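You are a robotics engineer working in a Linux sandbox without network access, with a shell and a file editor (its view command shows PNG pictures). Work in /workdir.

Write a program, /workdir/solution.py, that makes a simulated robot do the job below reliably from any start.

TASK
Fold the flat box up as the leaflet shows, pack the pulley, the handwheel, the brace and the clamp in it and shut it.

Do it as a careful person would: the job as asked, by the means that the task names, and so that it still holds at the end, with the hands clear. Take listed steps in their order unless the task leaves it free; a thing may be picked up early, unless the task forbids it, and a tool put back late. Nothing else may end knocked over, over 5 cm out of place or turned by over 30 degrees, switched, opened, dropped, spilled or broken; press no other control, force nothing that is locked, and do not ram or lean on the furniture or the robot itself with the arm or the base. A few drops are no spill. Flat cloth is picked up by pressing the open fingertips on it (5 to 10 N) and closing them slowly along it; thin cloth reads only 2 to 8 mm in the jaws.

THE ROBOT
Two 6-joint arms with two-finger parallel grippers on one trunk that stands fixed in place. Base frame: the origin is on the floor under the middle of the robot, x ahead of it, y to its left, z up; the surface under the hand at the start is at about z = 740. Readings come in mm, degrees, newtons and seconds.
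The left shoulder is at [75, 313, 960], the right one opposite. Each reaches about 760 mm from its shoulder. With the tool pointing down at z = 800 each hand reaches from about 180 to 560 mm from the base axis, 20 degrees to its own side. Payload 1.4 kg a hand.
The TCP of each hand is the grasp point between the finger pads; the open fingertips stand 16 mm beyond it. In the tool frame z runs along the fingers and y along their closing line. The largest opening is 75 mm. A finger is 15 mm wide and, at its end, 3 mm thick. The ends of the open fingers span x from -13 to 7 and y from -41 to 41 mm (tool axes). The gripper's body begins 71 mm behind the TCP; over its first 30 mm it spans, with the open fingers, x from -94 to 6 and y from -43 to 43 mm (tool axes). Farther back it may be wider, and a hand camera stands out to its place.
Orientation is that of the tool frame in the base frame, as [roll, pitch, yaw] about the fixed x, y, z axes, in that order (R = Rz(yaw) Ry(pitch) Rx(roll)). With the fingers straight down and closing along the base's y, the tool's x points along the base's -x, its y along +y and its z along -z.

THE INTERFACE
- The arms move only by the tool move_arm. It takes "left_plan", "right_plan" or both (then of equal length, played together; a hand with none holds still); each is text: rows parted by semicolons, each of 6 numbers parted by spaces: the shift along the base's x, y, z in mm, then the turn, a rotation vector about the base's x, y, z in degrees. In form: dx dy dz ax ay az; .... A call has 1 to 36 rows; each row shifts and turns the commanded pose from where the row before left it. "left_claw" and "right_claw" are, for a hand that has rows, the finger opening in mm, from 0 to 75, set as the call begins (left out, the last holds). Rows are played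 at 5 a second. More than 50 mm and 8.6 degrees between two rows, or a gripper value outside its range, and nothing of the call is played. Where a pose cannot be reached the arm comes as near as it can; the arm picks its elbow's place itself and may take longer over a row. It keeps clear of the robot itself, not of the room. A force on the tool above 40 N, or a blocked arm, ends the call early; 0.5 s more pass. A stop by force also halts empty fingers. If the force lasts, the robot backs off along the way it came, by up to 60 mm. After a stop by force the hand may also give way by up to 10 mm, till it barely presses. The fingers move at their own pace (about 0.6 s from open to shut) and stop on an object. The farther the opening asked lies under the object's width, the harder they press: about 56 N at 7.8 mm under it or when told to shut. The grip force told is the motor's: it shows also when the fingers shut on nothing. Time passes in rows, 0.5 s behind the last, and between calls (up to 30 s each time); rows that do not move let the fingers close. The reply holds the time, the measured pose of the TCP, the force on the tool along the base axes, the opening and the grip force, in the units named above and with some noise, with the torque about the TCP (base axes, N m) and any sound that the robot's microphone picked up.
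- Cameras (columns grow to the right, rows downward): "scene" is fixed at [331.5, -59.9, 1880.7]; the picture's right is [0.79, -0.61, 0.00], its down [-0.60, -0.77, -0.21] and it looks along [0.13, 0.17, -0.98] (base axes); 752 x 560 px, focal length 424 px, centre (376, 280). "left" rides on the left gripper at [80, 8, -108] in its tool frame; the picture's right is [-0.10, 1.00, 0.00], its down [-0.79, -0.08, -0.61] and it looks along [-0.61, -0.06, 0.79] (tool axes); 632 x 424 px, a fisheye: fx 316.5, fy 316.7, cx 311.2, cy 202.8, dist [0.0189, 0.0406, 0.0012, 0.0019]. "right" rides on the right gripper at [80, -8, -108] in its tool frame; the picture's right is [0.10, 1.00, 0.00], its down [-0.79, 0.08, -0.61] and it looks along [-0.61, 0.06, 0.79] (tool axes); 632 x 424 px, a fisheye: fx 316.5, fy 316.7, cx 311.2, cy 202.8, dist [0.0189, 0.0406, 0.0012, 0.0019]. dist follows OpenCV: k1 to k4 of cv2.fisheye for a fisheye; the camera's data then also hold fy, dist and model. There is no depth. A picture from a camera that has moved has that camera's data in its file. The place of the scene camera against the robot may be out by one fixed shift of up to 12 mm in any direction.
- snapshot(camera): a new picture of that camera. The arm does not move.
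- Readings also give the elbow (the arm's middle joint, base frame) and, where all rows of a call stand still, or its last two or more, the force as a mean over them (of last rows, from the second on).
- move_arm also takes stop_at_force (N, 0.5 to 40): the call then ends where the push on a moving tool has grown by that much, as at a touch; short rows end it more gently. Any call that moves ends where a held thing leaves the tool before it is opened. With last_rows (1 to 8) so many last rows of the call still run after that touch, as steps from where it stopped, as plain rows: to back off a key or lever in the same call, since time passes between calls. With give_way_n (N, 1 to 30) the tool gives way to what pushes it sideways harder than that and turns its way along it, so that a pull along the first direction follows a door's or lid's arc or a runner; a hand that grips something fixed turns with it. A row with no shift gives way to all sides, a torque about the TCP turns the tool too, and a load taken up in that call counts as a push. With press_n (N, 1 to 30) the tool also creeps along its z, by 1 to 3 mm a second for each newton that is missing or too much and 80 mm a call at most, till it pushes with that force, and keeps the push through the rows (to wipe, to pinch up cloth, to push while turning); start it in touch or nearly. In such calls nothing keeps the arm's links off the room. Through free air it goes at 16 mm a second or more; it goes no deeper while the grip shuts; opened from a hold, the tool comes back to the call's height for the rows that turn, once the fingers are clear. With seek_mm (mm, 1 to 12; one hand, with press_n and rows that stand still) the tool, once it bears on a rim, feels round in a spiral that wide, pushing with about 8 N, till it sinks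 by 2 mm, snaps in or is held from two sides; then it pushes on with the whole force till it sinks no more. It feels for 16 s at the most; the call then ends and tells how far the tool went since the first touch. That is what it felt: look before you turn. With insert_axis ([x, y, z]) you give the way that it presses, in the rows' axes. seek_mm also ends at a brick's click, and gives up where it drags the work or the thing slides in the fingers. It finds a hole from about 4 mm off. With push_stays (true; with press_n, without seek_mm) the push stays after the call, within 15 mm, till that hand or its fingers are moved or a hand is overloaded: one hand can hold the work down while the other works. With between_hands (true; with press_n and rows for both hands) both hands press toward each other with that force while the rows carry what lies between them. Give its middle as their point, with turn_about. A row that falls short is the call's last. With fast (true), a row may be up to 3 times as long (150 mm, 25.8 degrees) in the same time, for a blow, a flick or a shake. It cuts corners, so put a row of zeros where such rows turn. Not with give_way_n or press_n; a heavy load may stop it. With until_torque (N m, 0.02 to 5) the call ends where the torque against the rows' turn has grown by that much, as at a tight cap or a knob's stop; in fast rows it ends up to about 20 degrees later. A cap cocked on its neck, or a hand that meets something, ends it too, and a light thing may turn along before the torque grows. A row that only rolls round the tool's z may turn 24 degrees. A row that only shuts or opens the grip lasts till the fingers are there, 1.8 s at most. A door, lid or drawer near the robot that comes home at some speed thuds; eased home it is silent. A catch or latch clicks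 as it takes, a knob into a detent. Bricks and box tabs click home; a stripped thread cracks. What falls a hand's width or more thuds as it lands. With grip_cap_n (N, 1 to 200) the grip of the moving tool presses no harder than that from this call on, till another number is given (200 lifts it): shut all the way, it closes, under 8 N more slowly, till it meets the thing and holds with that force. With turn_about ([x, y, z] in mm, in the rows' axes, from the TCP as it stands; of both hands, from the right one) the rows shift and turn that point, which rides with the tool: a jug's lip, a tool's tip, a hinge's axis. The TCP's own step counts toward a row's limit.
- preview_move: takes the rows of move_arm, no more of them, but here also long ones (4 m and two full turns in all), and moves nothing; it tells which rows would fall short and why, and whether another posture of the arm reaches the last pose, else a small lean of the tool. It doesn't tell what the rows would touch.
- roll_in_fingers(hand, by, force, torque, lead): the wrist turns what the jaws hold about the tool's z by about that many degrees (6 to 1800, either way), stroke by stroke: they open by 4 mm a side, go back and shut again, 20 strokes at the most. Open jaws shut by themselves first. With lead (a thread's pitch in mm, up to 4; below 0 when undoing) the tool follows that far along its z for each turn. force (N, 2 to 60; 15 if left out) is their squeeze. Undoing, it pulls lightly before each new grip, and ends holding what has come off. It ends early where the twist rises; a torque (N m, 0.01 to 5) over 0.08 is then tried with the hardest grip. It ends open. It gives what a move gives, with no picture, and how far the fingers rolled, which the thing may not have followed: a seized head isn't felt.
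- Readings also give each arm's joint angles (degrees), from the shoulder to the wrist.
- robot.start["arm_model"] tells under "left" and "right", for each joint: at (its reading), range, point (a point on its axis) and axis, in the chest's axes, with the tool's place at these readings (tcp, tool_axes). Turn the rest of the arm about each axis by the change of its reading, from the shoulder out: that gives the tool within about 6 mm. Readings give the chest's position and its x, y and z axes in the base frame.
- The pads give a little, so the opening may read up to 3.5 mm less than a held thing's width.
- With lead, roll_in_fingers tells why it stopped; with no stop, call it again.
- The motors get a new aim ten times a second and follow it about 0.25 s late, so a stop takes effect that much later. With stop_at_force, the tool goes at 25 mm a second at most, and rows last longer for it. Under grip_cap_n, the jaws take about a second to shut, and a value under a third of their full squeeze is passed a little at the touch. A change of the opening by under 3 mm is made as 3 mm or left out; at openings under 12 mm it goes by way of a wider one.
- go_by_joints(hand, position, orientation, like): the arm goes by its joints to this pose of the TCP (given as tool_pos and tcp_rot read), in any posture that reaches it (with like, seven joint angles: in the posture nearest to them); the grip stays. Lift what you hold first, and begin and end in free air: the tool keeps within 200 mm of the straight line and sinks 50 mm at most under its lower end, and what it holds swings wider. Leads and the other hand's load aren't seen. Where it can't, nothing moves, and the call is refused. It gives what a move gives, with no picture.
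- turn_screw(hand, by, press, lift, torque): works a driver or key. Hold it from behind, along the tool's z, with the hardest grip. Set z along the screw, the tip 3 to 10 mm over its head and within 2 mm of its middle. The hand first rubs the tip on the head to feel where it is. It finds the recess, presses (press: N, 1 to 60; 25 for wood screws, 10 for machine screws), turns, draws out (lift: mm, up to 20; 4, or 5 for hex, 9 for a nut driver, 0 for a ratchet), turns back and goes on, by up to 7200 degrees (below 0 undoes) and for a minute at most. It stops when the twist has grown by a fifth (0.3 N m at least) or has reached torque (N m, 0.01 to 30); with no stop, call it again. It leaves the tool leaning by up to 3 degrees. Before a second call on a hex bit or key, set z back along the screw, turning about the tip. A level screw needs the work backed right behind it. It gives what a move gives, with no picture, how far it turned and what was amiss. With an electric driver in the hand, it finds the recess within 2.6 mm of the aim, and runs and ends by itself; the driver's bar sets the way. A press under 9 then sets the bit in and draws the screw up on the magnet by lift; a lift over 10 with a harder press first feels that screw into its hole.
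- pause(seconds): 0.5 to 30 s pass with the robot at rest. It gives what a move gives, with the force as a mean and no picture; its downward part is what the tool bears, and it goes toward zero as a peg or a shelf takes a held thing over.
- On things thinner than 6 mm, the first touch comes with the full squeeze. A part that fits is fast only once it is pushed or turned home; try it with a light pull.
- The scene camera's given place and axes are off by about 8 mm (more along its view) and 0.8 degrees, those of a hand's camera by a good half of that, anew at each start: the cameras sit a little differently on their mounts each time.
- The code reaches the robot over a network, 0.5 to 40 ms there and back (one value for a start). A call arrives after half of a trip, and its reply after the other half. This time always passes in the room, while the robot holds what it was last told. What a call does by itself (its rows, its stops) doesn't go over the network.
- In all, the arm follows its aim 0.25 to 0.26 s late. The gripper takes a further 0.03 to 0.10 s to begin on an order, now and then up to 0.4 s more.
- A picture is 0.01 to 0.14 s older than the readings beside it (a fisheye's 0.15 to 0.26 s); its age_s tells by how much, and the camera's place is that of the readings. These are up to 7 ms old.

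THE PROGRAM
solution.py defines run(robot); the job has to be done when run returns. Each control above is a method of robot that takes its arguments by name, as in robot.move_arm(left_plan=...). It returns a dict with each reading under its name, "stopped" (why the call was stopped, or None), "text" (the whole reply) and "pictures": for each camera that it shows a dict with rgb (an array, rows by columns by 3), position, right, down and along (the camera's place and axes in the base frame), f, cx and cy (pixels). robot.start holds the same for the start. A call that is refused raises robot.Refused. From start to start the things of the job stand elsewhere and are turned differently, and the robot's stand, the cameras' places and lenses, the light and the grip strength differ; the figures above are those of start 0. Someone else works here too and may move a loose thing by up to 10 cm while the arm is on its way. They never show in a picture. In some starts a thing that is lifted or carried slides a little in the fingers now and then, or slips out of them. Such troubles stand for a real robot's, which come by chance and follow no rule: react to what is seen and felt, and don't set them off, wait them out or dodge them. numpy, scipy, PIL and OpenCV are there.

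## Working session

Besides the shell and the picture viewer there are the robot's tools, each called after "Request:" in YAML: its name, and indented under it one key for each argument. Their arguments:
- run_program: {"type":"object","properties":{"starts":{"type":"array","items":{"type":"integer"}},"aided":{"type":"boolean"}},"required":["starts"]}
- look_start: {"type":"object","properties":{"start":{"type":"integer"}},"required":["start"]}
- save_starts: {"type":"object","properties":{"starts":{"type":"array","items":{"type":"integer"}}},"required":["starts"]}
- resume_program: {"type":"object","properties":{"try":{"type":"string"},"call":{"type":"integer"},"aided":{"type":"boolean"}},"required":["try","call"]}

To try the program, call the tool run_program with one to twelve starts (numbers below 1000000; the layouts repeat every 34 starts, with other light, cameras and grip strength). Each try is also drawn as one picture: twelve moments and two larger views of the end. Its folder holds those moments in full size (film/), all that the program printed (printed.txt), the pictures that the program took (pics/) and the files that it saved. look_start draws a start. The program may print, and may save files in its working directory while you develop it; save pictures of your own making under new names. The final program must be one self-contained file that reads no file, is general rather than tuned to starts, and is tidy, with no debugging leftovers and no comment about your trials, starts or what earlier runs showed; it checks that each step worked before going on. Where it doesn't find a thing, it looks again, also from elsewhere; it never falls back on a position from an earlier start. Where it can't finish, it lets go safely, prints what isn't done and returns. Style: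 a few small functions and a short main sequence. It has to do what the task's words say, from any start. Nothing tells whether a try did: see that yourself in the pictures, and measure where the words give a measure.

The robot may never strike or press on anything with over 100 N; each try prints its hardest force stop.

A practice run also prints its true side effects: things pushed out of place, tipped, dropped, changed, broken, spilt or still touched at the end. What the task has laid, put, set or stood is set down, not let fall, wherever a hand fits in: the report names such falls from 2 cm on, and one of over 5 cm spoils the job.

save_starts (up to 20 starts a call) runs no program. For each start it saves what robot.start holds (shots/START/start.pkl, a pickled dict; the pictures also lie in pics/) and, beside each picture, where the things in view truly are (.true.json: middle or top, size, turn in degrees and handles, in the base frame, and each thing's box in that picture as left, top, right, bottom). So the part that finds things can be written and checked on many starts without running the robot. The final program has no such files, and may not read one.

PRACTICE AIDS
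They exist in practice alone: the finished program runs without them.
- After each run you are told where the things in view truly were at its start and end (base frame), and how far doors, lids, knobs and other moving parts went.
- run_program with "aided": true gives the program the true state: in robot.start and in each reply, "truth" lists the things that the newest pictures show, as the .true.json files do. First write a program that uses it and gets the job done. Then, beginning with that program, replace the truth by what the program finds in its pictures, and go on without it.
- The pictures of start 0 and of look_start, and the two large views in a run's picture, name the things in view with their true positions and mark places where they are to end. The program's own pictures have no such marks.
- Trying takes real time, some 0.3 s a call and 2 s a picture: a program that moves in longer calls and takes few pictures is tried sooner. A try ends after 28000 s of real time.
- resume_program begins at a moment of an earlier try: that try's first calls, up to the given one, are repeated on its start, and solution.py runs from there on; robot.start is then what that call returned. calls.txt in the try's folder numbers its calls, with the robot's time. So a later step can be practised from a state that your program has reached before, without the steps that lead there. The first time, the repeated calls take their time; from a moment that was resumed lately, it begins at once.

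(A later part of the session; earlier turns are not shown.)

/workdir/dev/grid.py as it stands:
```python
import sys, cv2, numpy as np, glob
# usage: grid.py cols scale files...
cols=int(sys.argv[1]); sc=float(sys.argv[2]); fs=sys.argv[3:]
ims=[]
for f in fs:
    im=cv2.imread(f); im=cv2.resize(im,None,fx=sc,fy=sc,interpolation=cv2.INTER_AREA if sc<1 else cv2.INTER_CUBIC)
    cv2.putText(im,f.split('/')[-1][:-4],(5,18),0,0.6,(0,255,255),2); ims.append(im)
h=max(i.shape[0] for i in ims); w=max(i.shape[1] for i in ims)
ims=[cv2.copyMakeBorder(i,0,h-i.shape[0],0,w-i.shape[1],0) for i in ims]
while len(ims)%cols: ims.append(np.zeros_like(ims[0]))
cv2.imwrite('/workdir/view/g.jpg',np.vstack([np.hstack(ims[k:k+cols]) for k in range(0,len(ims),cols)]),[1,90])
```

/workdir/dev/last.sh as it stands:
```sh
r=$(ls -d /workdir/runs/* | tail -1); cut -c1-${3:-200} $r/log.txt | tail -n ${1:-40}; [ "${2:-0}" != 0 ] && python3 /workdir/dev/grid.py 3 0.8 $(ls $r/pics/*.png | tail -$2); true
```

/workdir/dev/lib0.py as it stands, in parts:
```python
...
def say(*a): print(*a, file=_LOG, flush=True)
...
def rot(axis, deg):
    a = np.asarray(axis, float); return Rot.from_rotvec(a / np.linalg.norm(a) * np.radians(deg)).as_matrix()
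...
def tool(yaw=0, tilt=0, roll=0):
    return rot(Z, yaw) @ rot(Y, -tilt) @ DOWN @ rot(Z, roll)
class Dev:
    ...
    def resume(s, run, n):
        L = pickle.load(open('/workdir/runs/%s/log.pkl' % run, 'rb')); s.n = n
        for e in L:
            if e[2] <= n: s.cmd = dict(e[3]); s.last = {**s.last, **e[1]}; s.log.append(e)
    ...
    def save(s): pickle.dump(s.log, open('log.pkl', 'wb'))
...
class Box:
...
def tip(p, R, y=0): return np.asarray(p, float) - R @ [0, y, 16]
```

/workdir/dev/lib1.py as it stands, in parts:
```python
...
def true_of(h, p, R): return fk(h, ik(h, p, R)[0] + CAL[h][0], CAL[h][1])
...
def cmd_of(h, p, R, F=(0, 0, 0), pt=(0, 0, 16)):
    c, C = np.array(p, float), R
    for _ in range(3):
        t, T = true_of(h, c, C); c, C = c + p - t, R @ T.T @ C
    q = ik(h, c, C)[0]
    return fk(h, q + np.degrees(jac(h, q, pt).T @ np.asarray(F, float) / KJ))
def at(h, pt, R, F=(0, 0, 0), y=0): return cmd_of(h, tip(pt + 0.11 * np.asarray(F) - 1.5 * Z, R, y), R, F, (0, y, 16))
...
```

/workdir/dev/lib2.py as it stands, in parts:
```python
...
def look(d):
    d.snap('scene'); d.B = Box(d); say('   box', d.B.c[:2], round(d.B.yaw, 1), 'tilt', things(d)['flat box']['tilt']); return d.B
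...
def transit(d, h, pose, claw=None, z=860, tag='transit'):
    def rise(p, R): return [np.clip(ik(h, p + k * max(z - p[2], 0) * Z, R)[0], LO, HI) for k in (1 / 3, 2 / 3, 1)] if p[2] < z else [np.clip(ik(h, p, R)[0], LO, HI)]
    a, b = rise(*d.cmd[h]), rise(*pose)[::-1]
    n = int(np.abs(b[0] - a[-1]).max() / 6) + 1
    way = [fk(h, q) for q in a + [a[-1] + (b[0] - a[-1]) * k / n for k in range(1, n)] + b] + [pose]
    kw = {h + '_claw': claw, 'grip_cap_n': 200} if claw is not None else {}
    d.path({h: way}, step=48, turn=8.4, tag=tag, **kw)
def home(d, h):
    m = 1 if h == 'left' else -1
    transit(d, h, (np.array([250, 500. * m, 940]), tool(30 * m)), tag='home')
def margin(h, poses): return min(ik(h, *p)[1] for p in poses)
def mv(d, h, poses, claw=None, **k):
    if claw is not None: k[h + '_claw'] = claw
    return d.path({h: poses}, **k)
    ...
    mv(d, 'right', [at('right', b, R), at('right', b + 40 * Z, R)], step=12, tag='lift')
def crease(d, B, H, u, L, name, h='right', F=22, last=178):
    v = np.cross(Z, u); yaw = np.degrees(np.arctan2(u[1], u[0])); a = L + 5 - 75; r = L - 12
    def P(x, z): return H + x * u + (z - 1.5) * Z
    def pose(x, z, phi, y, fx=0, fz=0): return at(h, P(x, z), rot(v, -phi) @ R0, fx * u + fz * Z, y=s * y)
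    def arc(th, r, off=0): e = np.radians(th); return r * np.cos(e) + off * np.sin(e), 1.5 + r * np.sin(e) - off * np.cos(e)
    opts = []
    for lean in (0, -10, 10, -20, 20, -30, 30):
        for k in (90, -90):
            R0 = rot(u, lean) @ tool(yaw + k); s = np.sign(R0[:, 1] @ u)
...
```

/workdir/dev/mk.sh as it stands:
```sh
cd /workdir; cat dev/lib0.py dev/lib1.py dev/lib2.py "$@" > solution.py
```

```bash
cd /workdir; python3 - <<'E'
s=open('dev/lib2.py').read()
a=s.index("def crease")
s=s[:a]+'''def crease(d, B, H, u, L, name, h='right', F=23, last=178):
    v = np.cross(Z, u); yaw = np.degrees(np.arctan2(u[1], u[0])); a = L - 77; r = L - 12
    def pose(x, z, phi, y, fx=0, fz=0): return at(h, H + x * u + z * Z, rot(v, -phi) @ R0, fx * u + fz * Z, y=s * y)
    def arc(th, r, off=0): e = np.radians(th); return r * np.cos(e) + off * np.sin(e), 1.5 + r * np.sin(e) - off * np.cos(e)
    opts = []
    for lean in (0, -10, 10, -20, 20, -30, 30):
        for k in (90, -90):
            R0 = rot(u, lean) @ tool(yaw + k); s = np.sign(R0[:, 1] @ u)
            m = margin(h, [pose(a, 3, -3.5, -37.5, 0, -F), pose(a, 3, 25, -30, 0, -F), pose(L, 3, -12, 22), pose(*arc(135, r), 45, 0, -4, -10)])
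            opts.append((min(m, 5) - abs(lean) / 30 + m / 1e3, m, lean, k, R0, s))
    _, m, lean, k, R0, s = max(opts, key=lambda o: o[0]); say(name, 'margin', round(m), 'lean', lean, k)
    go = lambda poses, claw=None, tag='', **k: mv(d, h, poses, claw, tag=name + ' ' + tag, **k)
    transit(d, h, pose(L + 6, 30, -5, 37.5), 75)
    go([pose(L + 6, 5, -5, 37.5), pose(L + 6, -1, -5, 37.5, 0, -3), pose(L - 2, -1, -5, 37.5, -1, -3)], tag='touch', step=5)
    go([pose(a + 75, -1, -3, 37.5, -1, -3)] + [pose(a, 3, -3, -37.5, -2, -F * k / 3) for k in (1, 2, 3)], tag='pin', step=8)
    for top, cap, n in ((13, 14, 10), (26, 11, 16)):
        go([pose(a, 3, -3, -36.5, -4, -F)], 40, 'pinch', hold=3, grip_cap_n=cap)
        w0 = d.last[h + '_gripper_width']
        go([pose(a, 3, phi, -(w0 - (phi + 3) ** 2 / 90) / 2, -5, -F) for phi in np.linspace(-3, top, n + 1)[1:]], tag='lift')
        go([pose(a, 3, top, -37.5, 0, -F)], 75, 'open', grip_cap_n=200)
        if top < 20: go([pose(a, 3, phi, -37.5, 0, -F) for phi in (5, -3)], tag='back', turn=5)
    go([pose(a, 3, top, -37.5), pose(a, 12, 10, -37.5)], tag='unpin', step=8)
    H = H - 3 * u; ex = L * np.cos(np.radians(23))
    go([pose(ex + 9, 30, -12, 22), pose(ex + 7, 3.5, -12, 22)], 44, 'straddle', hold=1)
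    go([pose(ex - 10, 7.5, -12, 0)], 26, 'close', hold=1)
    go([pose(ex - 10, 7.5, -12, 0)], 0, 'close', grip_cap_n=20, hold=6)
    go([pose(ex - 13, 13, -12, 0)], tag='rise', step=2, hold=2)
    go([pose(*arc(78, r), -12, 0)], tag='rise', step=2, hold=3)
    go([pose(*arc(th, r), th - 90, 0, 0, -3) for th in range(85, 136, 10)], 0, 'turn', grip_cap_n=200, turn=5, hold=1)
    go([pose(*arc(135, r), 45, 0, -4, -10)], tag='load', step=5)
    go([pose(*arc(137, r, 1.5), 42, 12, -4, -11)], 24, 'open', hold=1)
    go([pose(*arc(th, r, 1.5), phi, 12, fx, fz) for th, phi, fx, fz in ((145, 30, -4, -12), (155, 18, -3, -13), (167, 8, -2, -15), (178, 2, 0, -20))], tag='flat', step=6, turn=5, hold=2)
    go([pose(*arc(th, r, 1.5), 2, 12, fx, fz) for th, fx, fz in ((160, -2, -12), (140, -3, -7), (120, -2, -3), (100, 0, 0), (80, 0, 0))], tag='release', step=10)
    go([pose(6, 80, 0, 0)], tag='up', hold=1)
'''
open('dev/lib2.py','w').write(s)
E
cat > dev/e10.py <<'E'
def run(robot):
    d = Dev(robot); d.resume('024_start5', 8); d.B = B = Box(d)
    crease(d, B, B(-96.5, 30, 0), -B.R[:, 0], 48.2, 'far'); home(d, 'right'); B = look(d)
    crease(d, B, B(96.5, 30, 0), B.R[:, 0], 48.2, 'near'); home(d, 'right'); B = look(d)
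    d.save()
E
sh dev/mk.sh dev/e10.py
```

```text
(no output)
```

Request:
resume_program:
  try: "024_start5"
  call: 8
  aided: true

```text
start 5: the program ran to its end; ended at 129 s after 48 calls; force stops 0; side effects: none; picture: runs/029_start5/film.png
truly, at the start (base frame, mm): flat box middle [483.0, -30.0, 741.0], turned 174.0 degrees; pulley middle [395.0, 237.0, 753.0], turned 27.0 degrees; flat box inside top [483.0, -31.0, 743.0], turned 174.0 degrees; handwheel middle [465.0, 272.0, 753.0], turned 37.0 degrees; brace middle [360.0, 306.0, 753.0], turned 19.0 degrees; clamp middle [429.0, 342.0, 753.0], turned 52.0 degrees; order tray middle [412.0, 289.0, 745.0], turned 27.0 degrees; flat box right side middle [363.0, -16.0, 741.0], turned to 0.0 degrees (shut 90.0, open 0.0); flat box right back ear middle [351.0, -123.0, 741.0], turned to 0.0 degrees (shut 90.0, open 0.0); flat box right front ear middle [375.0, 93.0, 741.0], turned to -0.0 degrees (shut 90.0, open 0.0); flat box right lid wing middle [349.0, -230.0, 741.0], turned to 0.0 degrees (shut 90.0, open 0.0); flat box inner wall middle [501.0, 132.0, 741.0], turned to 0.0 degrees (shut 90.0, open 0.0); flat box back wall middle [471.0, -137.0, 741.0], turned to -0.0 degrees (shut 90.0, open 0.0); flat box wall top middle [498.0, 105.0, 741.0], turned to -0.0 degrees (shut 90.0, open 0.0); flat box front wall middle [495.0, 78.0, 741.0], turned to -0.0 degrees (shut 90.0, open 0.0); flat box lid middle [459.0, -240.0, 741.0], turned to 0.0 degrees (shut 90.0, open 0.0)
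truly, at the end (base frame, mm): flat box middle [410.0, -131.0, 742.0], turned 168.0 degrees; pulley middle [395.0, 237.0, 753.0], turned 27.0 degrees; flat box inside top [410.0, -133.0, 743.0], turned 168.0 degrees; handwheel middle [465.0, 272.0, 753.0], turned 37.0 degrees; brace middle [360.0, 306.0, 753.0], turned 19.0 degrees; clamp middle [429.0, 342.0, 753.0], turned 52.0 degrees; flat box lid flap middle [345.0, -434.0, 741.0], turned to 0.0 degrees (shut 90.0, open 0.0); flat box right lid wing middle [257.0, -318.0, 742.0], turned to 0.0 degrees (shut 90.0, open 0.0); flat box lid middle [366.0, -338.0, 741.0], turned to 0.0 degrees (shut 90.0, open 0.0); folded teal t-shirt middle [461.0, -641.0, 771.0], turned -89.0 degrees; folded teal t-shirt middle [470.0, -637.0, 750.0], turned -91.0 degrees; flat box left lid wing middle [473.0, -364.0, 742.0], turned to 0.6 degrees (shut 90.0, open 0.0); order tray middle [412.0, 289.0, 745.0], turned 27.0 degrees; flat box right back ear middle [289.0, -215.0, 765.0], turned to -0.7 degrees (shut 90.0, open 0.0); flat box back wall middle [387.0, -237.0, 742.0], turned to -0.0 degrees (shut 90.0, open 0.0); flat box left back ear middle [505.0, -262.0, 747.0], turned to 0.2 degrees (shut 90.0, open 0.0)
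truly, parts that move: flat box right side turns from 90 (shut) to 0 (open) degrees: 0 at the start, 0 to 140.9 on the way, 80.2 at the end; flat box right back ear turns from 90 (shut) to 0 (open) degrees: 0 at the start, -11.1 to 0.4 on the way, -0.7 at the end; flat box right front ear turns from 90 (shut) to 0 (open) degrees: -0 at the start, -10.8 to 0.3 on the way, -0.3 at the end; flat box right lid wing turns from 90 (shut) to 0 (open) degrees: 0 at the start, 0 to 0.1 on the way, 0 at the end; flat box inner wall turns from 90 (shut) to 0 (open) degrees: 0 at the start, 0 to 0 on the way, -0 at the end; flat box back wall turns from 90 (shut) to 0 (open) degrees: -0 at the start, -0 to 0.2 on the way, -0 at the end; flat box wall top turns from 90 (shut) to 0 (open) degrees: -0 at the start, -0 to -0 on the way, -0 at the end; flat box front wall turns from 90 (shut) to 0 (open) degrees: -0 at the start, -0 to 0.4 on the way, 0.1 at the end
```

```bash
cd /workdir; sh dev/last.sh 100 | sed 's/  */ /g' | grep -v -e transit -e unpin -e ' back '
```

```text
far margin 6 lean 0 -90
10 far touch r tip [-110 31 0] F [ 4 0 -4] w 74.9 g 0 
11 far pin r tip [-110 32 -5] F [ 1 0 -23] w 74.9 g 0 
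12 far pinch r tip [-106 32 -6] F [ 2 -2 -23] w 68.8 g 15 
13 far lift r tip [-102 32 3] F [ 6 -1 -23] w 67.0 g 14 {'left side': 24.3}
14 far open r tip [-109 33 7] F [ 1 0 -21] w 74.5 g 0 {'left side': 6.0}
16 far pinch r tip [-106 32 -6] F [ 2 -2 -21] w 68.0 g 14 {'left side': 7.2}
17 far lift r tip [-91 35 6] F [ 5 0 -16] w 44.3 g 16 {'left side': 32.8}
18 far open r tip [-107 36 14] F [ -1 0 -18] w 74.2 g 0 {'left side': 15.7}
20 far straddle r tip [-125 31 10] F [ 1 0 -1] w 43.9 g 0 
21 far close r tip [-127 31 7] F [4 2 0] w 25.9 g 0 {'left side': 11.8}
22 far close r tip [-127 31 7] F [-1 0 0] w 0.0 g 10 {'left side': 7.0}
23 far rise r tip [-126 30 10] F [4 1 1] w 0.0 g 9 {'left side': 10.8}
24 far rise r tip [-101 32 34] F [4 0 0] w 0.0 g 9 
25 far turn r tip [-61 34 16] F [ 0 0 -2] w 0.0 g 10 
26 far load r tip [-42 40 0] F [-3 -3 -7] w 0.0 g 10 
27 far open r tip [-49 39 6] F [ 2 -3 -10] w 23.4 g 0 
28 far flat r tip [-40 39 -2] F [ 0 -3 -22] w 23.8 g 0 
29 far release r tip [-89 30 35] F [0 0 1] w 24.1 g 0 
30 far up r tip [-99 31 78] F [-3 -1 0] w 24.1 g 0 
31 home r tip [107 394 180] F [ 4 -3 0] w 24.1 g 0 
 box [ 366. -122.] 173.0 tilt 0
near margin 10 lean 0 -90
34 near touch r tip [102 27 0] F [2 3 1] w 74.9 g 0 
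35 near pin r tip [103 27 -4] F [ -2 2 -22] w 74.9 g 0 
36 near pinch r tip [103 27 -4] F [ -6 0 -23] w 73.8 g 11 
37 near lift r tip [100 26 6] F [ -7 1 -25] w 72.0 g 10 {'right side': 22.9}
38 near open r tip [103 28 6] F [ 1 1 -25] w 74.5 g 0 {'right side': 4.6}
40 near pinch r tip [102 26 -4] F [ -4 0 -19] w 73.4 g 8 
41 near lift r tip [94 27 13] F [ -4 0 -28] w 66.2 g 7 {'right side': 51.1}
42 near open r tip [101 26 15] F [ 2 2 -26] w 74.2 g 0 {'right side': 20.9}
44 near straddle r tip [125 30 7] F [ 0 1 -1] w 43.9 g 0 
45 near close r tip [128 31 6] F [1 1 0] w 25.9 g 0 {'right side': 19.7}
46 near close r tip [128 32 8] F [-3 -1 -7] w 16.9 g 17 {'right side': 21.2}
47 near rise r tip [125 32 13] F [-1 3 -2] w 13.7 g 17 {'right side': 28.1}
48 near rise r tip [100 32 35] F [-1 0 1] w 4.7 g 19 {'right side': 58.9, 'left side': 12.0}
49 near turn r tip [69 31 28] F [ 0 -2 -6] w 1.8 g 58 {'right side': 134.2}
50 near load r tip [66 31 25] F [ 3 2 -12] w 2.2 g 58 {'right side': 135.3}
53 near release STOP r tip [45 24 17] F [0 0 0] w 24.1 g 0 stopped in row 4 (right hand): the held thing left the tool; the commanded pose {'right side': 85.2}
54 near up r tip [99 29 78] F [1 2 0] w 24.1 g 0 {'right side': 80.2}
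55 home r tip [ 67 395 180] F [-1 0 -1] w 24.1 g 0 
 box [ 410. -131.] 168.0 tilt 0
```

```bash
cd /workdir; sh dev/last.sh 8 0 300 | sed 's/  */ /g'; python3 dev/grid.py 2 1 runs/029_start5/film/{09,10}*.png
```

```text
49 near turn r tip [69 31 28] F [ 0 -2 -6] w 1.8 g 58 {'right side': 134.2}
50 near load r tip [66 31 25] F [ 3 2 -12] w 2.2 g 58 {'right side': 135.3}
51 near open r tip [57 31 15] F [ -4 -2 -11] w 24.5 g 4 {'right side': 138.3, 'right back ear': -3.9, 'right front ear': -3.8}
52 near flat r tip [66 34 4] F [ 0 2 -31] w 24.8 g 6 {'right side': 140.9, 'right back ear': -11.1, 'right front ear': -10.8}
53 near release STOP r tip [45 24 17] F [0 0 0] w 24.1 g 0 stopped in row 4 (right hand): the held thing left the tool; the commanded pose {'right side': 85.2}
54 near up r tip [99 29 78] F [1 2 0] w 24.1 g 0 {'right side': 80.2}
55 home r tip [ 67 395 180] F [-1 0 -1] w 24.1 g 0 
 box [ 410. -131.] 168.0 tilt 0
```

View /workdir/view/g.jpg

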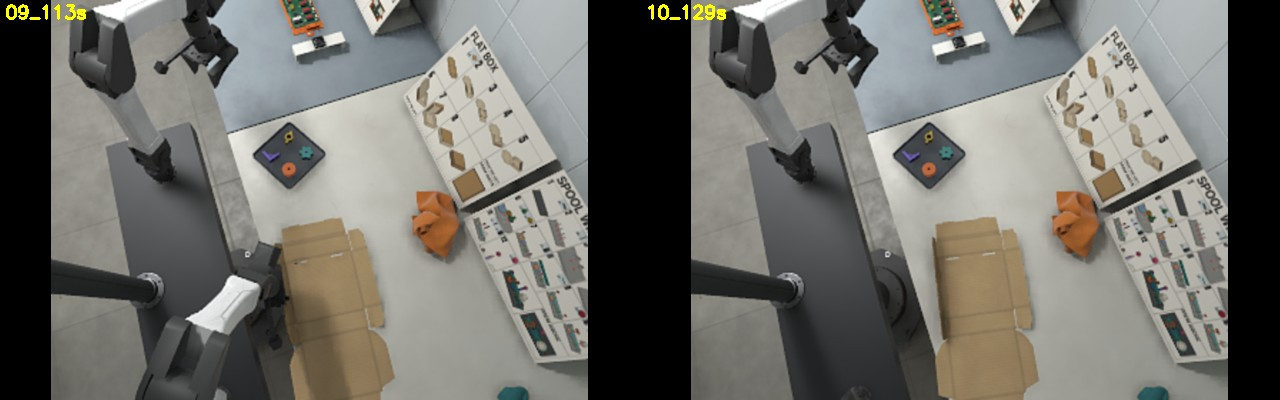

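```bash
cd /workdir; python3 - <<'E'
s=open('dev/lib2.py').read()
a=s.index("    for top, cap, n in ((13")
s=s[:a]+'''    W = lambda: d.last[h + '_gripper_width']
    def pinned(phi, w, f=F): return pose(a, 3, phi, -w / 2, -5, -f)
    def release(phi): go([pose(a, 3, phi, -37.5, 0, -F)] + [pose(a, 3, p, -37.5, -1, -F) for p in np.linspace(phi, -3, 4)[1:]], 75, 'rel', grip_cap_n=200, turn=6)
    go([pinned(-3, 73)], 60, 'pinch', hold=2, grip_cap_n=14); w0 = W()
    go([pinned(phi, w0 - (phi + 3) ** 2 / 90) for phi in np.linspace(-3, 15, 12)[1:]], w0 - 7, tag='lift')
    release(15)
    for last in ((0, 1) if L > 45 else (1,)):
        go([pinned(-3, 72)], 62, 'pinch', hold=4, grip_cap_n=9); w0 = W()
        for p0, p1, w in ((-3, 10, 3.5), (10, 20, 7.5), (20, 30, 13)):
            w1 = W()
            go([pinned(p0 + (p1 - p0) * k, w1 + (w0 - w - w1) * k) for k in np.linspace(0, 1, 6)[1:]], w0 - w - 2, tag='lift', grip_cap_n=11)
        if not last: release(30)
    w1 = W(); end = -a * .7 - 2; p0 = 30
    for k in np.linspace(0, 1, 6)[1:]:
        p1 = 30 + 16 * k ** .8; w = w1 + (end - w1) * k; w2 = W()
        go([pinned(p0 + (p1 - p0) * j, w2 + (w - w2) * j, F - 6 * k) for j in (.25, .5, .75, 1)], w, tag='curl', grip_cap_n=13); p0 = p1
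    r = -a * .7
    if L < 45:
        go([pose(*arc(th, r, 1.5), phi, W() / 2, fx, fz) for th, phi, fx, fz in ((138, 42, -4, -13), (145, 30, -4, -13), (155, 18, -3, -14), (167, 8, -2, -16), (178, 2, 0, -20))], tag='flat', step=6, turn=5, hold=2)
        go([pose(*arc(th, r, 1.5), 2, W() / 2, fx, fz) for th, fx, fz in ((160, -2, -12), (140, -3, -7), (120, -2, -3), (100, 0, 0), (80, 0, 0))], tag='release', step=10)
    else:
        go([pose(a, 3, 46, -25, 0, -10), pose(a, 3, 30, -37.5, 0, -10), pose(a, 3, 20, -37.5), pose(a, 25, 10, -37.5)], 75, 'release', grip_cap_n=200)
    go([pose(6, 80, 0, 0)], tag='up', hold=1)
'''
s=s.replace("pose(a, 3, 25, -30, 0, -F), pose(L, 3, -12, 22), pose(*arc(135, r), 45, 0, -4, -10)]","pose(a, 3, 30, -30, -5, -F), pose(a, 3, 46, -12, -5, 6 - F)]")
open('dev/lib2.py','w').write(s)
E
cat > dev/e10.py <<'E'
def run(robot):
    d = Dev(robot); d.resume('024_start5', 8); d.B = B = Box(d)
    crease(d, B, B(-96.5, 30, 0), -B.R[:, 0], 48.2, 'far'); home(d, 'right'); B = look(d)
    crease(d, B, B(96.5, 30, 0), B.R[:, 0], 48.2, 'near'); home(d, 'right'); B = look(d)
    crease(d, B, B(-93.5, 227, 0), -B.R[:, 0], 38.3, 'fw'); home(d, 'right'); B = look(d)
    d.save()
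E
sh dev/mk.sh dev/e10.py
```

```text
(no output)
```

Request:
resume_program:
  try: "024_start5"
  call: 8
  aided: true

```text
start 5: the program ran to its end; ended at 145 s after 68 calls; force stops 0; side effects: none; picture: runs/030_start5/film.png
truly, at the start (base frame, mm): flat box middle [483.0, -30.0, 741.0], turned 174.0 degrees; pulley middle [395.0, 237.0, 753.0], turned 27.0 degrees; flat box inside top [483.0, -31.0, 743.0], turned 174.0 degrees; handwheel middle [465.0, 272.0, 753.0], turned 37.0 degrees; brace middle [360.0, 306.0, 753.0], turned 19.0 degrees; clamp middle [429.0, 342.0, 753.0], turned 52.0 degrees; order tray middle [412.0, 289.0, 745.0], turned 27.0 degrees; flat box right side middle [363.0, -16.0, 741.0], turned to 0.0 degrees (shut 90.0, open 0.0); flat box right back ear middle [351.0, -123.0, 741.0], turned to 0.0 degrees (shut 90.0, open 0.0); flat box right front ear middle [375.0, 93.0, 741.0], turned to -0.0 degrees (shut 90.0, open 0.0); flat box right lid wing middle [349.0, -230.0, 741.0], turned to 0.0 degrees (shut 90.0, open 0.0); flat box inner wall middle [501.0, 132.0, 741.0], turned to 0.0 degrees (shut 90.0, open 0.0); flat box back wall middle [471.0, -137.0, 741.0], turned to -0.0 degrees (shut 90.0, open 0.0); flat box wall top middle [498.0, 105.0, 741.0], turned to -0.0 degrees (shut 90.0, open 0.0); flat box front wall middle [495.0, 78.0, 741.0], turned to -0.0 degrees (shut 90.0, open 0.0); flat box lid middle [459.0, -240.0, 741.0], turned to 0.0 degrees (shut 90.0, open 0.0)
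truly, at the end (base frame, mm): flat box middle [317.0, -114.0, 742.0], turned 169.0 degrees; pulley middle [395.0, 237.0, 753.0], turned 27.0 degrees; flat box inside top [316.0, -115.0, 743.0], turned 169.0 degrees; handwheel middle [465.0, 272.0, 753.0], turned 37.0 degrees; brace middle [360.0, 306.0, 753.0], turned 19.0 degrees; clamp middle [429.0, 342.0, 753.0], turned 52.0 degrees; flat box lid flap middle [256.0, -417.0, 742.0], turned to 0.4 degrees (shut 90.0, open 0.0); flat box lid middle [275.0, -321.0, 741.0], turned to 0.0 degrees (shut 90.0, open 0.0); flat box left lid wing middle [382.0, -345.0, 749.0], turned to 23.3 degrees (shut 90.0, open 0.0); flat box right lid wing middle [166.0, -302.0, 742.0], turned to 0.1 degrees (shut 90.0, open 0.0); folded teal t-shirt middle [461.0, -641.0, 771.0], turned -89.0 degrees; folded teal t-shirt middle [470.0, -637.0, 750.0], turned -91.0 degrees; order tray middle [412.0, 289.0, 745.0], turned 27.0 degrees; flat box back wall middle [295.0, -220.0, 742.0], turned to -0.0 degrees (shut 90.0, open 0.0); flat box right back ear middle [193.0, -199.0, 764.0], turned to -0.4 degrees (shut 90.0, open 0.0); flat box left back ear middle [411.0, -242.0, 753.0], turned to 0.2 degrees (shut 90.0, open 0.0)
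truly, parts that move: flat box right side turns from 90 (shut) to 0 (open) degrees: 0 at the start, 0 to 134.4 on the way, 70.7 at the end; flat box right back ear turns from 90 (shut) to 0 (open) degrees: 0 at the start, -0.5 to 0.4 on the way, -0.4 at the end; flat box right front ear turns from 90 (shut) to 0 (open) degrees: -0 at the start, -0.5 to 0.2 on the way, -0.5 at the end; flat box right lid wing turns from 90 (shut) to 0 (open) degrees: 0 at the start, 0 to 0.1 on the way, 0.1 at the end; flat box inner wall turns from 90 (shut) to 0 (open) degrees: 0 at the start, 0 to 0 on the way, -0 at the end; flat box back wall turns from 90 (shut) to 0 (open) degrees: -0 at the start, -0.4 to 0.2 on the way, -0 at the end; flat box wall top turns from 90 (shut) to 0 (open) degrees: -0 at the start, -0 to -0 on the way, -0 at the end; flat box front wall turns from 90 (shut) to 0 (open) degrees: -0 at the start, -0 to 0.4 on the way, 0.1 at the end
```

```bash
cd /workdir; sh dev/last.sh 100 | sed 's/  */ /g' | grep -v -e transit -e ' up ' -e ' home '
```

```text
far margin 30 lean 0 90
10 far touch r tip [-110 28 0] F [-4 -3 -4] w 74.9 g 0 
11 far pin r tip [-111 28 -4] F [ 0 1 -25] w 74.9 g 0 
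12 far pinch r tip [-105 29 -5] F [ 2 1 -25] w 68.0 g 16 
13 far lift r tip [-100 30 5] F [ 5 1 -24] w 65.9 g 12 {'left side': 27.5}
14 far rel r tip [-112 30 -4] F [ 0 1 -24] w 74.5 g 0 {'left side': 7.1}
15 far pinch r tip [-105 29 -5] F [ 5 2 -23] w 67.7 g 13 
16 far lift r tip [-102 30 3] F [ 6 0 -22] w 63.7 g 8 {'left side': 26.4}
17 far lift r tip [-99 29 7] F [ 7 1 -20] w 59.0 g 0 {'left side': 38.4}
18 far lift r tip [-95 29 10] F [ 9 1 -16] w 52.9 g 1 {'left side': 46.2}
19 far rel r tip [-114 29 -4] F [ 3 1 -25] w 74.9 g 0 {'left side': 18.3}
20 far pinch r tip [-105 28 -5] F [ 5 2 -24] w 61.6 g 0 
21 far lift r tip [-99 29 2] F [ 5 1 -21] w 55.1 g 1 {'left side': 25.7}
22 far lift r tip [-98 29 6] F [ 7 1 -20] w 51.8 g 5 {'left side': 37.6}
23 far lift r tip [-91 28 9] F [ 8 0 -18] w 47.9 g 0 {'left side': 44.6}
24 far curl r tip [-88 28 10] F [ 9 0 -17] w 43.9 g 6 {'left side': 46.5}
25 far curl r tip [-86 28 11] F [ 7 0 -19] w 43.6 g 17 {'left side': 49.8}
26 far curl r tip [-84 28 12] F [ 7 -1 -18] w 43.6 g 16 {'left side': 53.4}
27 far curl r tip [-82 28 13] F [ 6 -1 -20] w 43.2 g 14 {'left side': 56.5}
28 far curl r tip [-81 28 14] F [ 8 0 -17] w 43.2 g 14 {'left side': 59.7}
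29 far release r tip [-104 31 30] F [-5 -2 -1] w 74.9 g 0 {'left side': 28.6}
 box [ 369. -125.] 175.0 tilt 0
near margin 16 lean 0 -90
34 near touch r tip [101 28 1] F [-1 -1 0] w 74.9 g 0 
35 near pin r tip [104 27 -4] F [ -4 -1 -24] w 74.9 g 0 
36 near pinch r tip [102 26 -4] F [ -8 0 -25] w 73.4 g 8 
37 near lift r tip [99 27 7] F [ -6 2 -26] w 71.3 g 15 {'right side': 25.9}
38 near rel r tip [104 27 -4] F [ -1 1 -22] w 74.9 g 0 {'right side': 6.8}
39 near pinch r tip [102 26 -4] F [ -6 0 -25] w 72.7 g 11 
40 near lift r tip [99 27 4] F [ -4 2 -22] w 70.6 g 11 {'right side': 28.0}
41 near lift r tip [96 27 10] F [ -6 1 -26] w 67.3 g 9 {'right side': 44.3}
42 near lift r tip [91 27 14] F [ -4 0 -27] w 62.6 g 7 {'right side': 60.5}
43 near rel r tip [104 27 -4] F [ -3 1 -22] w 74.9 g 0 {'right side': 26.4}
44 near pinch r tip [99 26 -4] F [ -4 1 -19] w 66.6 g 8 
45 near lift r tip [95 27 3] F [ -6 1 -24] w 61.6 g 3 {'right side': 49.7}
46 near lift r tip [91 27 8] F [ -7 1 -25] w 55.4 g 0 {'right side': 67.6}
47 near lift r tip [87 27 11] F [ -4 0 -29] w 51.5 g 0 {'right side': 80.6}
48 near curl r tip [83 27 11] F [ -4 3 -26] w 44.3 g 0 {'right side': 94.0}
49 near curl r tip [79 27 10] F [ -5 3 -24] w 38.2 g 0 {'right side': 104.4}
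50 near curl r tip [76 27 9] F [ -5 2 -23] w 30.2 g 0 {'right side': 115.5}
51 near curl r tip [74 27 8] F [ -2 0 -20] w 24.8 g 0 {'right side': 123.9}
52 near curl r tip [71 27 6] F [ -4 0 -19] w 17.6 g 0 {'right side': 134.4}
53 near release r tip [105 30 30] F [2 2 2] w 74.9 g 0 {'right side': 70.7}
 box [ 373. -126.] 175.0 tilt 0
fw margin 20 lean 0 -90
58 fw touch r tip [-97 229 0] F [ 5 0 -3] w 74.9 g 1 
59 fw pin r tip [-97 229 -3] F [ 2 -1 -23] w 74.9 g 0 
60 fw pinch r tip [-91 229 -5] F [ 5 -1 -23] w 68.8 g 16 
61 fw lift r tip [-87 229 6] F [ 4 1 -18] w 63.4 g 10 {'left lid wing': 32.4}
62 fw rel r tip [-99 229 -3] F [ 0 -2 -23] w 74.9 g 0 {'left lid wing': 11.2}
63 fw pinch r tip [-92 228 -4] F [ 3 -1 -22] w 64.1 g 14 
64 fw lift r tip [-89 229 3] F [ 6 0 -20] w 59.8 g 10 {'left lid wing': 35.4}
65 fw lift r tip [-83 229 6] F [ 7 0 -17] w 54.4 g 1 {'left lid wing': 48.7}
66 fw lift r tip [-74 230 8] F [ 8 0 -14] w 47.9 g 0 {'left lid wing': 55.9}
67 fw curl r tip [-69 230 9] F [ 6 1 -14] w 44.3 g 0 
68 fw curl r tip [-66 231 8] F [ 5 1 -18] w 38.9 g 0 {'left lid wing': 50.8}
69 fw curl r tip [-65 230 8] F [ 5 -1 -17] w 36.0 g 13 
70 fw curl r tip [-64 230 9] F [ 6 1 -15] w 36.0 g 12 {'left lid wing': 54.5}
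71 fw curl r tip [-63 230 10] F [ 4 0 -17] w 35.6 g 11 {'left lid wing': 57.4}
72 fw flat r tip [-54 230 0] F [ 2 -1 -20] w 35.3 g 9 {'left lid wing': 16.2}
73 fw release STOP r tip [-35 229 11] F [-3 0 1] w 25.6 g 0 stopped in row 4 (right hand): the held thing left the tool; the commanded pose {'left lid wing': 23.3}
 box [ 317. -114.] 169.0 tilt 0
```

```bash
cd /workdir; python3 - <<'E'
s=open('dev/lib2.py').read()
a=s.index("    transit(d, h, pose(L + 6, 30")
s=s[:a]+'''    W = lambda: d.last[h + '_gripper_width']
    def finger(y):
        p, R = true_of(h, *d.pose(h)); return (p + R @ [0, s * y * W() / 2, 16] - H) @ u
    def pinned(x, phi, w, f=0): return pose(x, 3, phi, -w / 2, -4, f - F)
    def tilt(p0, p1, w, n, cap, f=0, tag='lift'):
        x, w1 = finger(-1), W()
        go([pinned(x, p0 + (p1 - p0) * k, w1 + (w - w1) * k, f) for k in np.linspace(0, 1, n + 1)[1:]], w - 2, tag=tag, grip_cap_n=cap)
    out = (H - [60, -300 if h == 'right' else 300, 0])[:2]; F = 26 + 3 * out @ u[:2] / np.linalg.norm(out)
    transit(d, h, pose(L + 6, 30, -5, 37.5), 75)
    go([pose(L + 6, 5, -5, 37.5), pose(L + 6, -1, -5, 37.5, 0, -3), pose(L - 2, -1, -5, 37.5, -1, -3)], tag='touch', step=5)
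    e = finger(1)
    if e > L - 3: go([pose(2 * L - 7 - e, -1, -5, 37.5, -1, -3)], tag='touch', step=5); e = finger(1)
    H = H + (e - L) * u; e = L
    for k, top in enumerate((15, 32, 32) if L > 45 else (15, 32)):
        x = e - 75
        go(([pose(e + 1, 12, -3, 37.5)] if k else []) + [pose(e + (k > 0), -1, -3, 37.5, -1, -3)] + [pose(x, 3, -3, -37.5, -2, -F * j / 3) for j in (1, 2, 3)], tag='pin', step=8, turn=8)
        go([pinned(finger(-1), -3, 73)], 60, 'pinch', hold=5 if k else 2, grip_cap_n=8 if k else 13); w0 = W()
        if k == 0: tilt(-3, top, w0 - 4, 11, 13)
        else:
            for p0, p1, w in ((-3, 10, 3), (10, 21, 7), (21, 32, 12)): tilt(p0, p1, min(W() - 2, w0 - w), 6, 8)
        if k == 2 or k == 1 and L < 45: break
        x = finger(-1)
        go([pose(x, 3, top, -37.5, 0, -F), pose(x, 3, top, -37.5, 0, -F / 2), pose(x, 3, top - 5, -37.5), pose(x, 12, top - 12, -37.5)], 75, 'rel', grip_cap_n=200, turn=8, step=15)
        e = L * np.cos(np.radians((7, 22)[k]))
    w1 = W(); end = 17 if L > 45 else 23; p0 = 32
    for k in np.linspace(0, 1, 6)[1:]:
        p1 = 32 + 15 * k ** .8; tilt(p0, p1, max(W() - 8, w1 + (end - w1) * k), 5, 10, 6 * k, 'curl'); p0 = p1
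    x = finger(-1); r = (W() + 2) / .7 * .7
    if L < 45:
        H = H + (x + (W() - 3) / .68) * u
        go([pose(*arc(th, r, 1.5), phi, W() / 2, fx, fz) for th, phi, fx, fz in ((138, 42, -4, -13), (145, 30, -4, -13), (155, 18, -3, -14), (167, 8, -2, -16), (178, 2, 0, -20))], tag='flat', step=6, turn=5, hold=2)
        go([pose(*arc(th, r, 1.5), 2, W() / 2, fx, fz) for th, fx, fz in ((160, -2, -12), (140, -3, -7), (120, -2, -3), (100, 0, 0), (80, 0, 0))], 40, tag='release', step=10)
    else:
        go([pose(x, 3, 46, -25, 0, -10), pose(x, 3, 30, -37.5, 0, -10), pose(x, 3, 20, -37.5), pose(x, 25, 10, -37.5)], 75, 'release', grip_cap_n=200)
    go([pose(6, 80, 0, 0)], tag='up', hold=1)
'''
open('dev/lib2.py','w').write(s)
E
sh dev/mk.sh dev/e10.py
```

```text
(no output)
```

Request:
resume_program:
  try: "024_start5"
  call: 8
  aided: true

```text
start 5: the program ran to its end; ended at 168 s after 76 calls; force stops 1, the hardest at 40 N; side effects: none; picture: runs/031_start5/film.png
truly, at the start (base frame, mm): flat box middle [483.0, -30.0, 741.0], turned 174.0 degrees; pulley middle [395.0, 237.0, 753.0], turned 27.0 degrees; flat box inside top [483.0, -31.0, 743.0], turned 174.0 degrees; handwheel middle [465.0, 272.0, 753.0], turned 37.0 degrees; brace middle [360.0, 306.0, 753.0], turned 19.0 degrees; clamp middle [429.0, 342.0, 753.0], turned 52.0 degrees; order tray middle [412.0, 289.0, 745.0], turned 27.0 degrees; flat box right side middle [363.0, -16.0, 741.0], turned to 0.0 degrees (shut 90.0, open 0.0); flat box right back ear middle [351.0, -123.0, 741.0], turned to 0.0 degrees (shut 90.0, open 0.0); flat box right front ear middle [375.0, 93.0, 741.0], turned to -0.0 degrees (shut 90.0, open 0.0); flat box right lid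 wing middle [349.0, -230.0, 741.0], turned to 0.0 degrees (shut 90.0, open 0.0); flat box inner wall middle [501.0, 132.0, 741.0], turned to 0.0 degrees (shut 90.0, open 0.0); flat box back wall middle [471.0, -137.0, 741.0], turned to -0.0 degrees (shut 90.0, open 0.0); flat box wall top middle [498.0, 105.0, 741.0], turned to -0.0 degrees (shut 90.0, open 0.0); flat box front wall middle [495.0, 78.0, 741.0], turned to -0.0 degrees (shut 90.0, open 0.0); flat box lid middle [459.0, -240.0, 741.0], turned to 0.0 degrees (shut 90.0, open 0.0)
truly, at the end (base frame, mm): flat box middle [380.0, -123.0, 742.0], turned 172.0 degrees; pulley middle [395.0, 237.0, 753.0], turned 27.0 degrees; flat box inside top [379.0, -124.0, 743.0], turned 172.0 degrees; handwheel middle [465.0, 272.0, 753.0], turned 37.0 degrees; brace middle [360.0, 306.0, 753.0], turned 19.0 degrees; clamp middle [429.0, 342.0, 753.0], turned 52.0 degrees; flat box lid flap middle [337.0, -430.0, 742.0], turned to 0.3 degrees (shut 90.0, open 0.0); flat box right lid wing middle [241.0, -320.0, 742.0], turned to 0.4 degrees (shut 90.0, open 0.0); flat box lid middle [351.0, -332.0, 741.0], turned to 0.0 degrees (shut 90.0, open 0.0); folded teal t-shirt middle [461.0, -641.0, 771.0], turned -89.0 degrees; folded teal t-shirt middle [470.0, -637.0, 750.0], turned -91.0 degrees; flat box left lid wing middle [460.0, -350.0, 742.0], turned to 1.5 degrees (shut 90.0, open 0.0); order tray middle [412.0, 289.0, 745.0], turned 27.0 degrees; flat box right back ear middle [246.0, -213.0, 745.0], turned to 0.8 degrees (shut 90.0, open 0.0); flat box back wall middle [365.0, -230.0, 742.0], turned to -0.1 degrees (shut 90.0, open 0.0); flat box left back ear middle [484.0, -246.0, 744.0], turned to 1.1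 degrees (shut 90.0, open 0.0)
truly, parts that move: flat box right side turns from 90 (shut) to 0 (open) degrees: 0 at the start, 0 to 27.3 on the way, 6.4 at the end; flat box right back ear turns from 90 (shut) to 0 (open) degrees: 0 at the start, 0 to 1 on the way, 0.8 at the end; flat box right front ear turns from 90 (shut) to 0 (open) degrees: -0 at the start, -0 to 0.1 on the way, 0.1 at the end; flat box right lid wing turns from 90 (shut) to 0 (open) degrees: 0 at the start, 0 to 0.4 on the way, 0.4 at the end; flat box inner wall turns from 90 (shut) to 0 (open) degrees: 0 at the start, 0 to 0 on the way, 0 at the end; flat box back wall turns from 90 (shut) to 0 (open) degrees: -0 at the start, -0.1 to 0.7 on the way, -0.1 at the end; flat box wall top turns from 90 (shut) to 0 (open) degrees: -0 at the start, -0 to -0 on the way, -0 at the end; flat box front wall turns from 90 (shut) to 0 (open) degrees: -0 at the start, -0 to 0.2 on the way, 0.1 at the end
```

```bash
cd /workdir; sh dev/last.sh 100 | sed 's/  */ /g' | grep -v -e transit -e ' up ' -e ' home '
```

```text
far margin 30 lean 0 90
10 far touch r tip [-111 29 0] F [ 6 2 -5] w 74.9 g 0 
11 far touch r tip [-108 28 0] F [ 9 4 -2] w 74.9 g 0 
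12 far pin r tip [-110 30 -5] F [ -1 0 -29] w 74.5 g 0 
13 far pinch r tip [-108 31 -6] F [ 0 1 -28] w 68.8 g 10 
14 far lift r tip [-102 30 2] F [ 5 1 -27] w 66.6 g 8 {'left side': 26.4}
15 far rel r tip [-107 31 13] F [-5 -3 -1] w 74.9 g 0 {'left side': 6.6}
16 far pin r tip [-105 30 -5] F [ -8 0 -30] w 74.2 g 0 
17 far pinch r tip [-109 31 -5] F [ -2 0 -28] w 63.0 g 6 
18 far lift r tip [-103 29 -1] F [ 4 2 -28] w 58.0 g 0 {'left side': 5.3}
19 far lift r tip [-98 30 3] F [ 4 1 -26] w 54.0 g 0 
20 far lift r tip [-94 30 7] F [ 6 1 -23] w 49.7 g 0 
21 far rel r tip [-108 30 24] F [-4 -1 -1] w 74.9 g 0 
22 far pin r tip [-102 30 -5] F [ -7 2 -31] w 73.8 g 0 
23 far pinch r tip [-106 31 -6] F [ -4 0 -29] w 60.8 g 0 
24 far lift r tip [-101 29 -1] F [ 4 1 -28] w 54.0 g 0 
25 far lift r tip [-97 30 3] F [ 4 1 -25] w 50.0 g 0 
26 far lift r tip [-93 30 7] F [ 5 0 -23] w 45.7 g 0 
27 far curl r tip [-89 30 5] F [ 6 0 -21] w 36.7 g 0 
28 far curl r tip [-87 29 5] F [ 5 0 -22] w 32.0 g 0 
29 far curl r tip [-84 29 4] F [ 6 0 -21] w 25.6 g 0 
30 far curl r tip [-82 28 3] F [ 5 -1 -21] w 19.1 g 0 
31 far curl r tip [-80 28 2] F [ 6 0 -18] w 14.8 g 0 
32 far release r tip [-112 30 30] F [-6 -3 -1] w 74.9 g 0 
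 box [ 392. -127.] 174.0 tilt 0
near margin 11 lean 0 -90
37 near touch r tip [105 26 0] F [0 5 1] w 74.9 g 0 
38 near touch r tip [105 27 -1] F [-4 -1 1] w 74.9 g 0 
39 near pin r tip [107 27 -4] F [ -4 -1 -26] w 74.9 g 0 
40 near pinch r tip [107 27 -3] F [ -6 1 -23] w 74.2 g 12 
41 near lift r tip [103 27 8] F [ -4 3 -25] w 71.3 g 17 {'right side': 27.3}
42 near rel r tip [108 29 13] F [3 1 2] w 74.9 g 0 {'right side': 7.7}
43 near pin r tip [109 30 -2] F [ 4 1 -30] w 74.5 g 0 {'right side': 2.0}
44 near pinch r tip [114 29 -2] F [ 2 2 -31] w 61.6 g 0 
45 near lift r tip [111 27 3] F [ -5 1 -25] w 57.6 g 0 {'right side': 6.4}
46 near lift r tip [107 27 8] F [ -5 0 -25] w 53.6 g 0 
47 near lift r tip [101 27 11] F [ -4 0 -25] w 45.7 g 0 
48 near rel r tip [118 30 23] F [ 0 -1 0] w 74.5 g 0 
49 near pin r tip [106 29 -2] F [ 5 2 -30] w 74.2 g 0 {'right side': 2.1}
50 near pinch r tip [112 29 -3] F [ 1 1 -31] w 60.8 g 0 
51 near lift r tip [110 27 4] F [ -5 0 -26] w 56.2 g 0 {'right side': 6.3}
52 near lift r tip [106 27 8] F [ -6 1 -24] w 52.2 g 0 
53 near lift r tip [102 27 11] F [ -5 2 -25] w 47.5 g 0 
54 near curl r tip [97 27 10] F [ -4 0 -24] w 39.2 g 0 
55 near curl r tip [95 27 10] F [ -5 0 -21] w 34.6 g 0 
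56 near curl r tip [92 27 8] F [ -5 -1 -21] w 25.9 g 0 
57 near curl r tip [90 27 7] F [ -7 0 -20] w 21.6 g 0 
58 near curl r tip [86 27 4] F [ -6 -1 -17] w 13.0 g 0 
59 near release r tip [120 30 30] F [3 2 1] w 74.9 g 0 
 box [ 392. -127.] 174.0 tilt 0
fw margin 23 lean 0 -90
64 fw touch r tip [-97 229 0] F [ 4 -1 -4] w 74.9 g 0 
65 fw touch r tip [-94 229 -1] F [ 3 0 -1] w 74.9 g 0 
66 fw pin r tip [-94 229 -6] F [ -2 -1 -29] w 74.9 g 0 
67 fw pinch STOP r tip [-93 227 -1] F [-4 -1 -7] w 71.6 g 0 stopped in row 1 (right hand): the force on the tool passed its limit at 40 N (t 
68 fw lift r tip [-83 227 0] F [ 2 1 -32] w 64.8 g 0 
69 fw rel r tip [-91 229 10] F [-4 0 0] w 74.9 g 0 
70 fw pin r tip [-90 232 -8] F [-10 -2 -33] w 73.8 g 0 
71 fw pinch r tip [-88 231 -10] F [ 1 -4 -32] w 70.9 g 7 
72 fw lift r tip [-83 231 -2] F [ 3 -1 -32] w 65.2 g 0 
73 fw lift r tip [-79 231 3] F [ 2 0 -31] w 60.8 g 0 
74 fw lift r tip [-74 230 7] F [ 1 -1 -28] w 56.5 g 0 
75 fw curl r tip [-70 231 6] F [ 1 0 -25] w 47.5 g 0 
76 fw curl r tip [-66 232 5] F [ 3 1 -20] w 40.3 g 0 
77 fw curl r tip [-64 232 4] F [ 5 0 -22] w 35.6 g 0 
78 fw curl r tip [-61 232 2] F [ 6 0 -16] w 26.6 g 0 
79 fw curl r tip [-59 232 1] F [ 6 0 -18] w 22.0 g 0 
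80 fw flat r tip [-54 231 -4] F [ 0 -2 -26] w 19.4 g 0 
81 fw release r tip [-78 230 18] F [-4 0 -1] w 39.6 g 0 
 box [ 380. -123.] 172.0 tilt 0
```

```bash
cd /workdir; python3 - <<'E'
s=open('dev/lib2.py').read()
a=s.index("    W = lambda")
s=s[:a]+'''    W = lambda: d.last[h + '_gripper_width']
    def finger(y):
        p, R = true_of(h, *d.pose(h)); return p + R @ [0, s * y * W() / 2, 16]
    def pinned(A, phi, w, f, fx=-4):
        R = rot(v, -phi) @ R0; return cmd_of(h, tip(A, R, -s * w / 2), R, fx * u - f * Z, (0, -s * w / 2, 16))
    def tilt(p0, p1, w, n, cap, f=25, tag='lift', fx=-4, more=2):
        A, w1 = finger(-1), W()
        go([pinned(A, p0 + (p1 - p0) * k, w1 + (w - w1) * k, f, fx) for k in np.linspace(0, 1, n + 1)[1:]], min(75, w - more), tag=tag, grip_cap_n=cap)
    transit(d, h, pose(L + 7, 30, -5, 37.5), 75)
    go([pose(L + 7, 5, -5, 37.5), pose(L + 7, -1, -5, 37.5, 0, -3), pose(L - 6, -1, -5, 37.5, -1, -3)], tag='touch', step=5)
    e = (finger(1) - H) @ u
    if e > L - 4: go([pose(2 * L - 13 - e, -1, -5, 37.5, -1, -3)], tag='touch', step=5); e = (finger(1) - H) @ u
    H = H + (e - L) * u
    go([pose(L, -1, -3, 37.5, -2, -3)] + [pose(L - 75, 3, -3, -37.5, -3, -6 * j) for j in (1, 2, 3)], tag='pin', step=8)
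    for k, top in enumerate((15, 32, 32) if L > 45 else (15, 32)):
        tilt(-3, -3, 72, 5 if k else 3, 8 if k else 11, 25 if k else 20, 'pinch', more=14); w0 = W()
        if k == 0: tilt(-3, top, w0 - 4, 11, 13)
        else:
            for p0, p1, w in ((-3, 10, 3), (10, 21, 7), (21, 32, 12)): tilt(p0, p1, min(W() - 2, w0 - w), 6, 8)
        if k == 2 or k == 1 and L < 45: break
        A = finger(-1)
        go([pinned(A, p, 75, 25, -1) for p in np.linspace(top, -3, 5)], 75, 'rel', grip_cap_n=200, turn=6)
    w1 = W(); end = 17 if L > 45 else 23; p0 = 32
    for k in np.linspace(0, 1, 6)[1:]:
        p1 = 32 + 15 * k ** .8; tilt(p0, p1, max(W() - 8, w1 + (end - w1) * k), 5, 10, 25 - 6 * k, 'curl'); p0 = p1
    x = (finger(-1) - H) @ u; r = W()
    if L < 45:
        H = H + (x + (W() + 1) / .68) * u
        go([pose(*arc(th, r, 1.5), phi, W() / 2, fx, fz) for th, phi, fx, fz in ((138, 42, -4, -13), (145, 30, -4, -13), (155, 18, -3, -14), (167, 8, -2, -16), (178, 2, 0, -20))], tag='flat', step=6, turn=5, hold=2)
        go([pose(*arc(th, r, 1.5), 2, W() / 2, fx, fz) for th, fx, fz in ((160, -2, -12), (140, -3, -7), (120, -2, -3), (100, 0, 0), (80, 0, 0))], 40, tag='release', step=10)
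    else:
        go([pose(x, 3, 46, -25, 0, -10), pose(x, 3, 30, -37.5, 0, -10), pose(x, 3, 20, -37.5), pose(x, 25, 10, -37.5)], 75, 'release', grip_cap_n=200)
    go([pose(6, 80, 0, 0)], tag='up', hold=1)
'''
open('dev/lib2.py','w').write(s)
E
sh dev/mk.sh dev/e10.py
```

```text
(no output)
```

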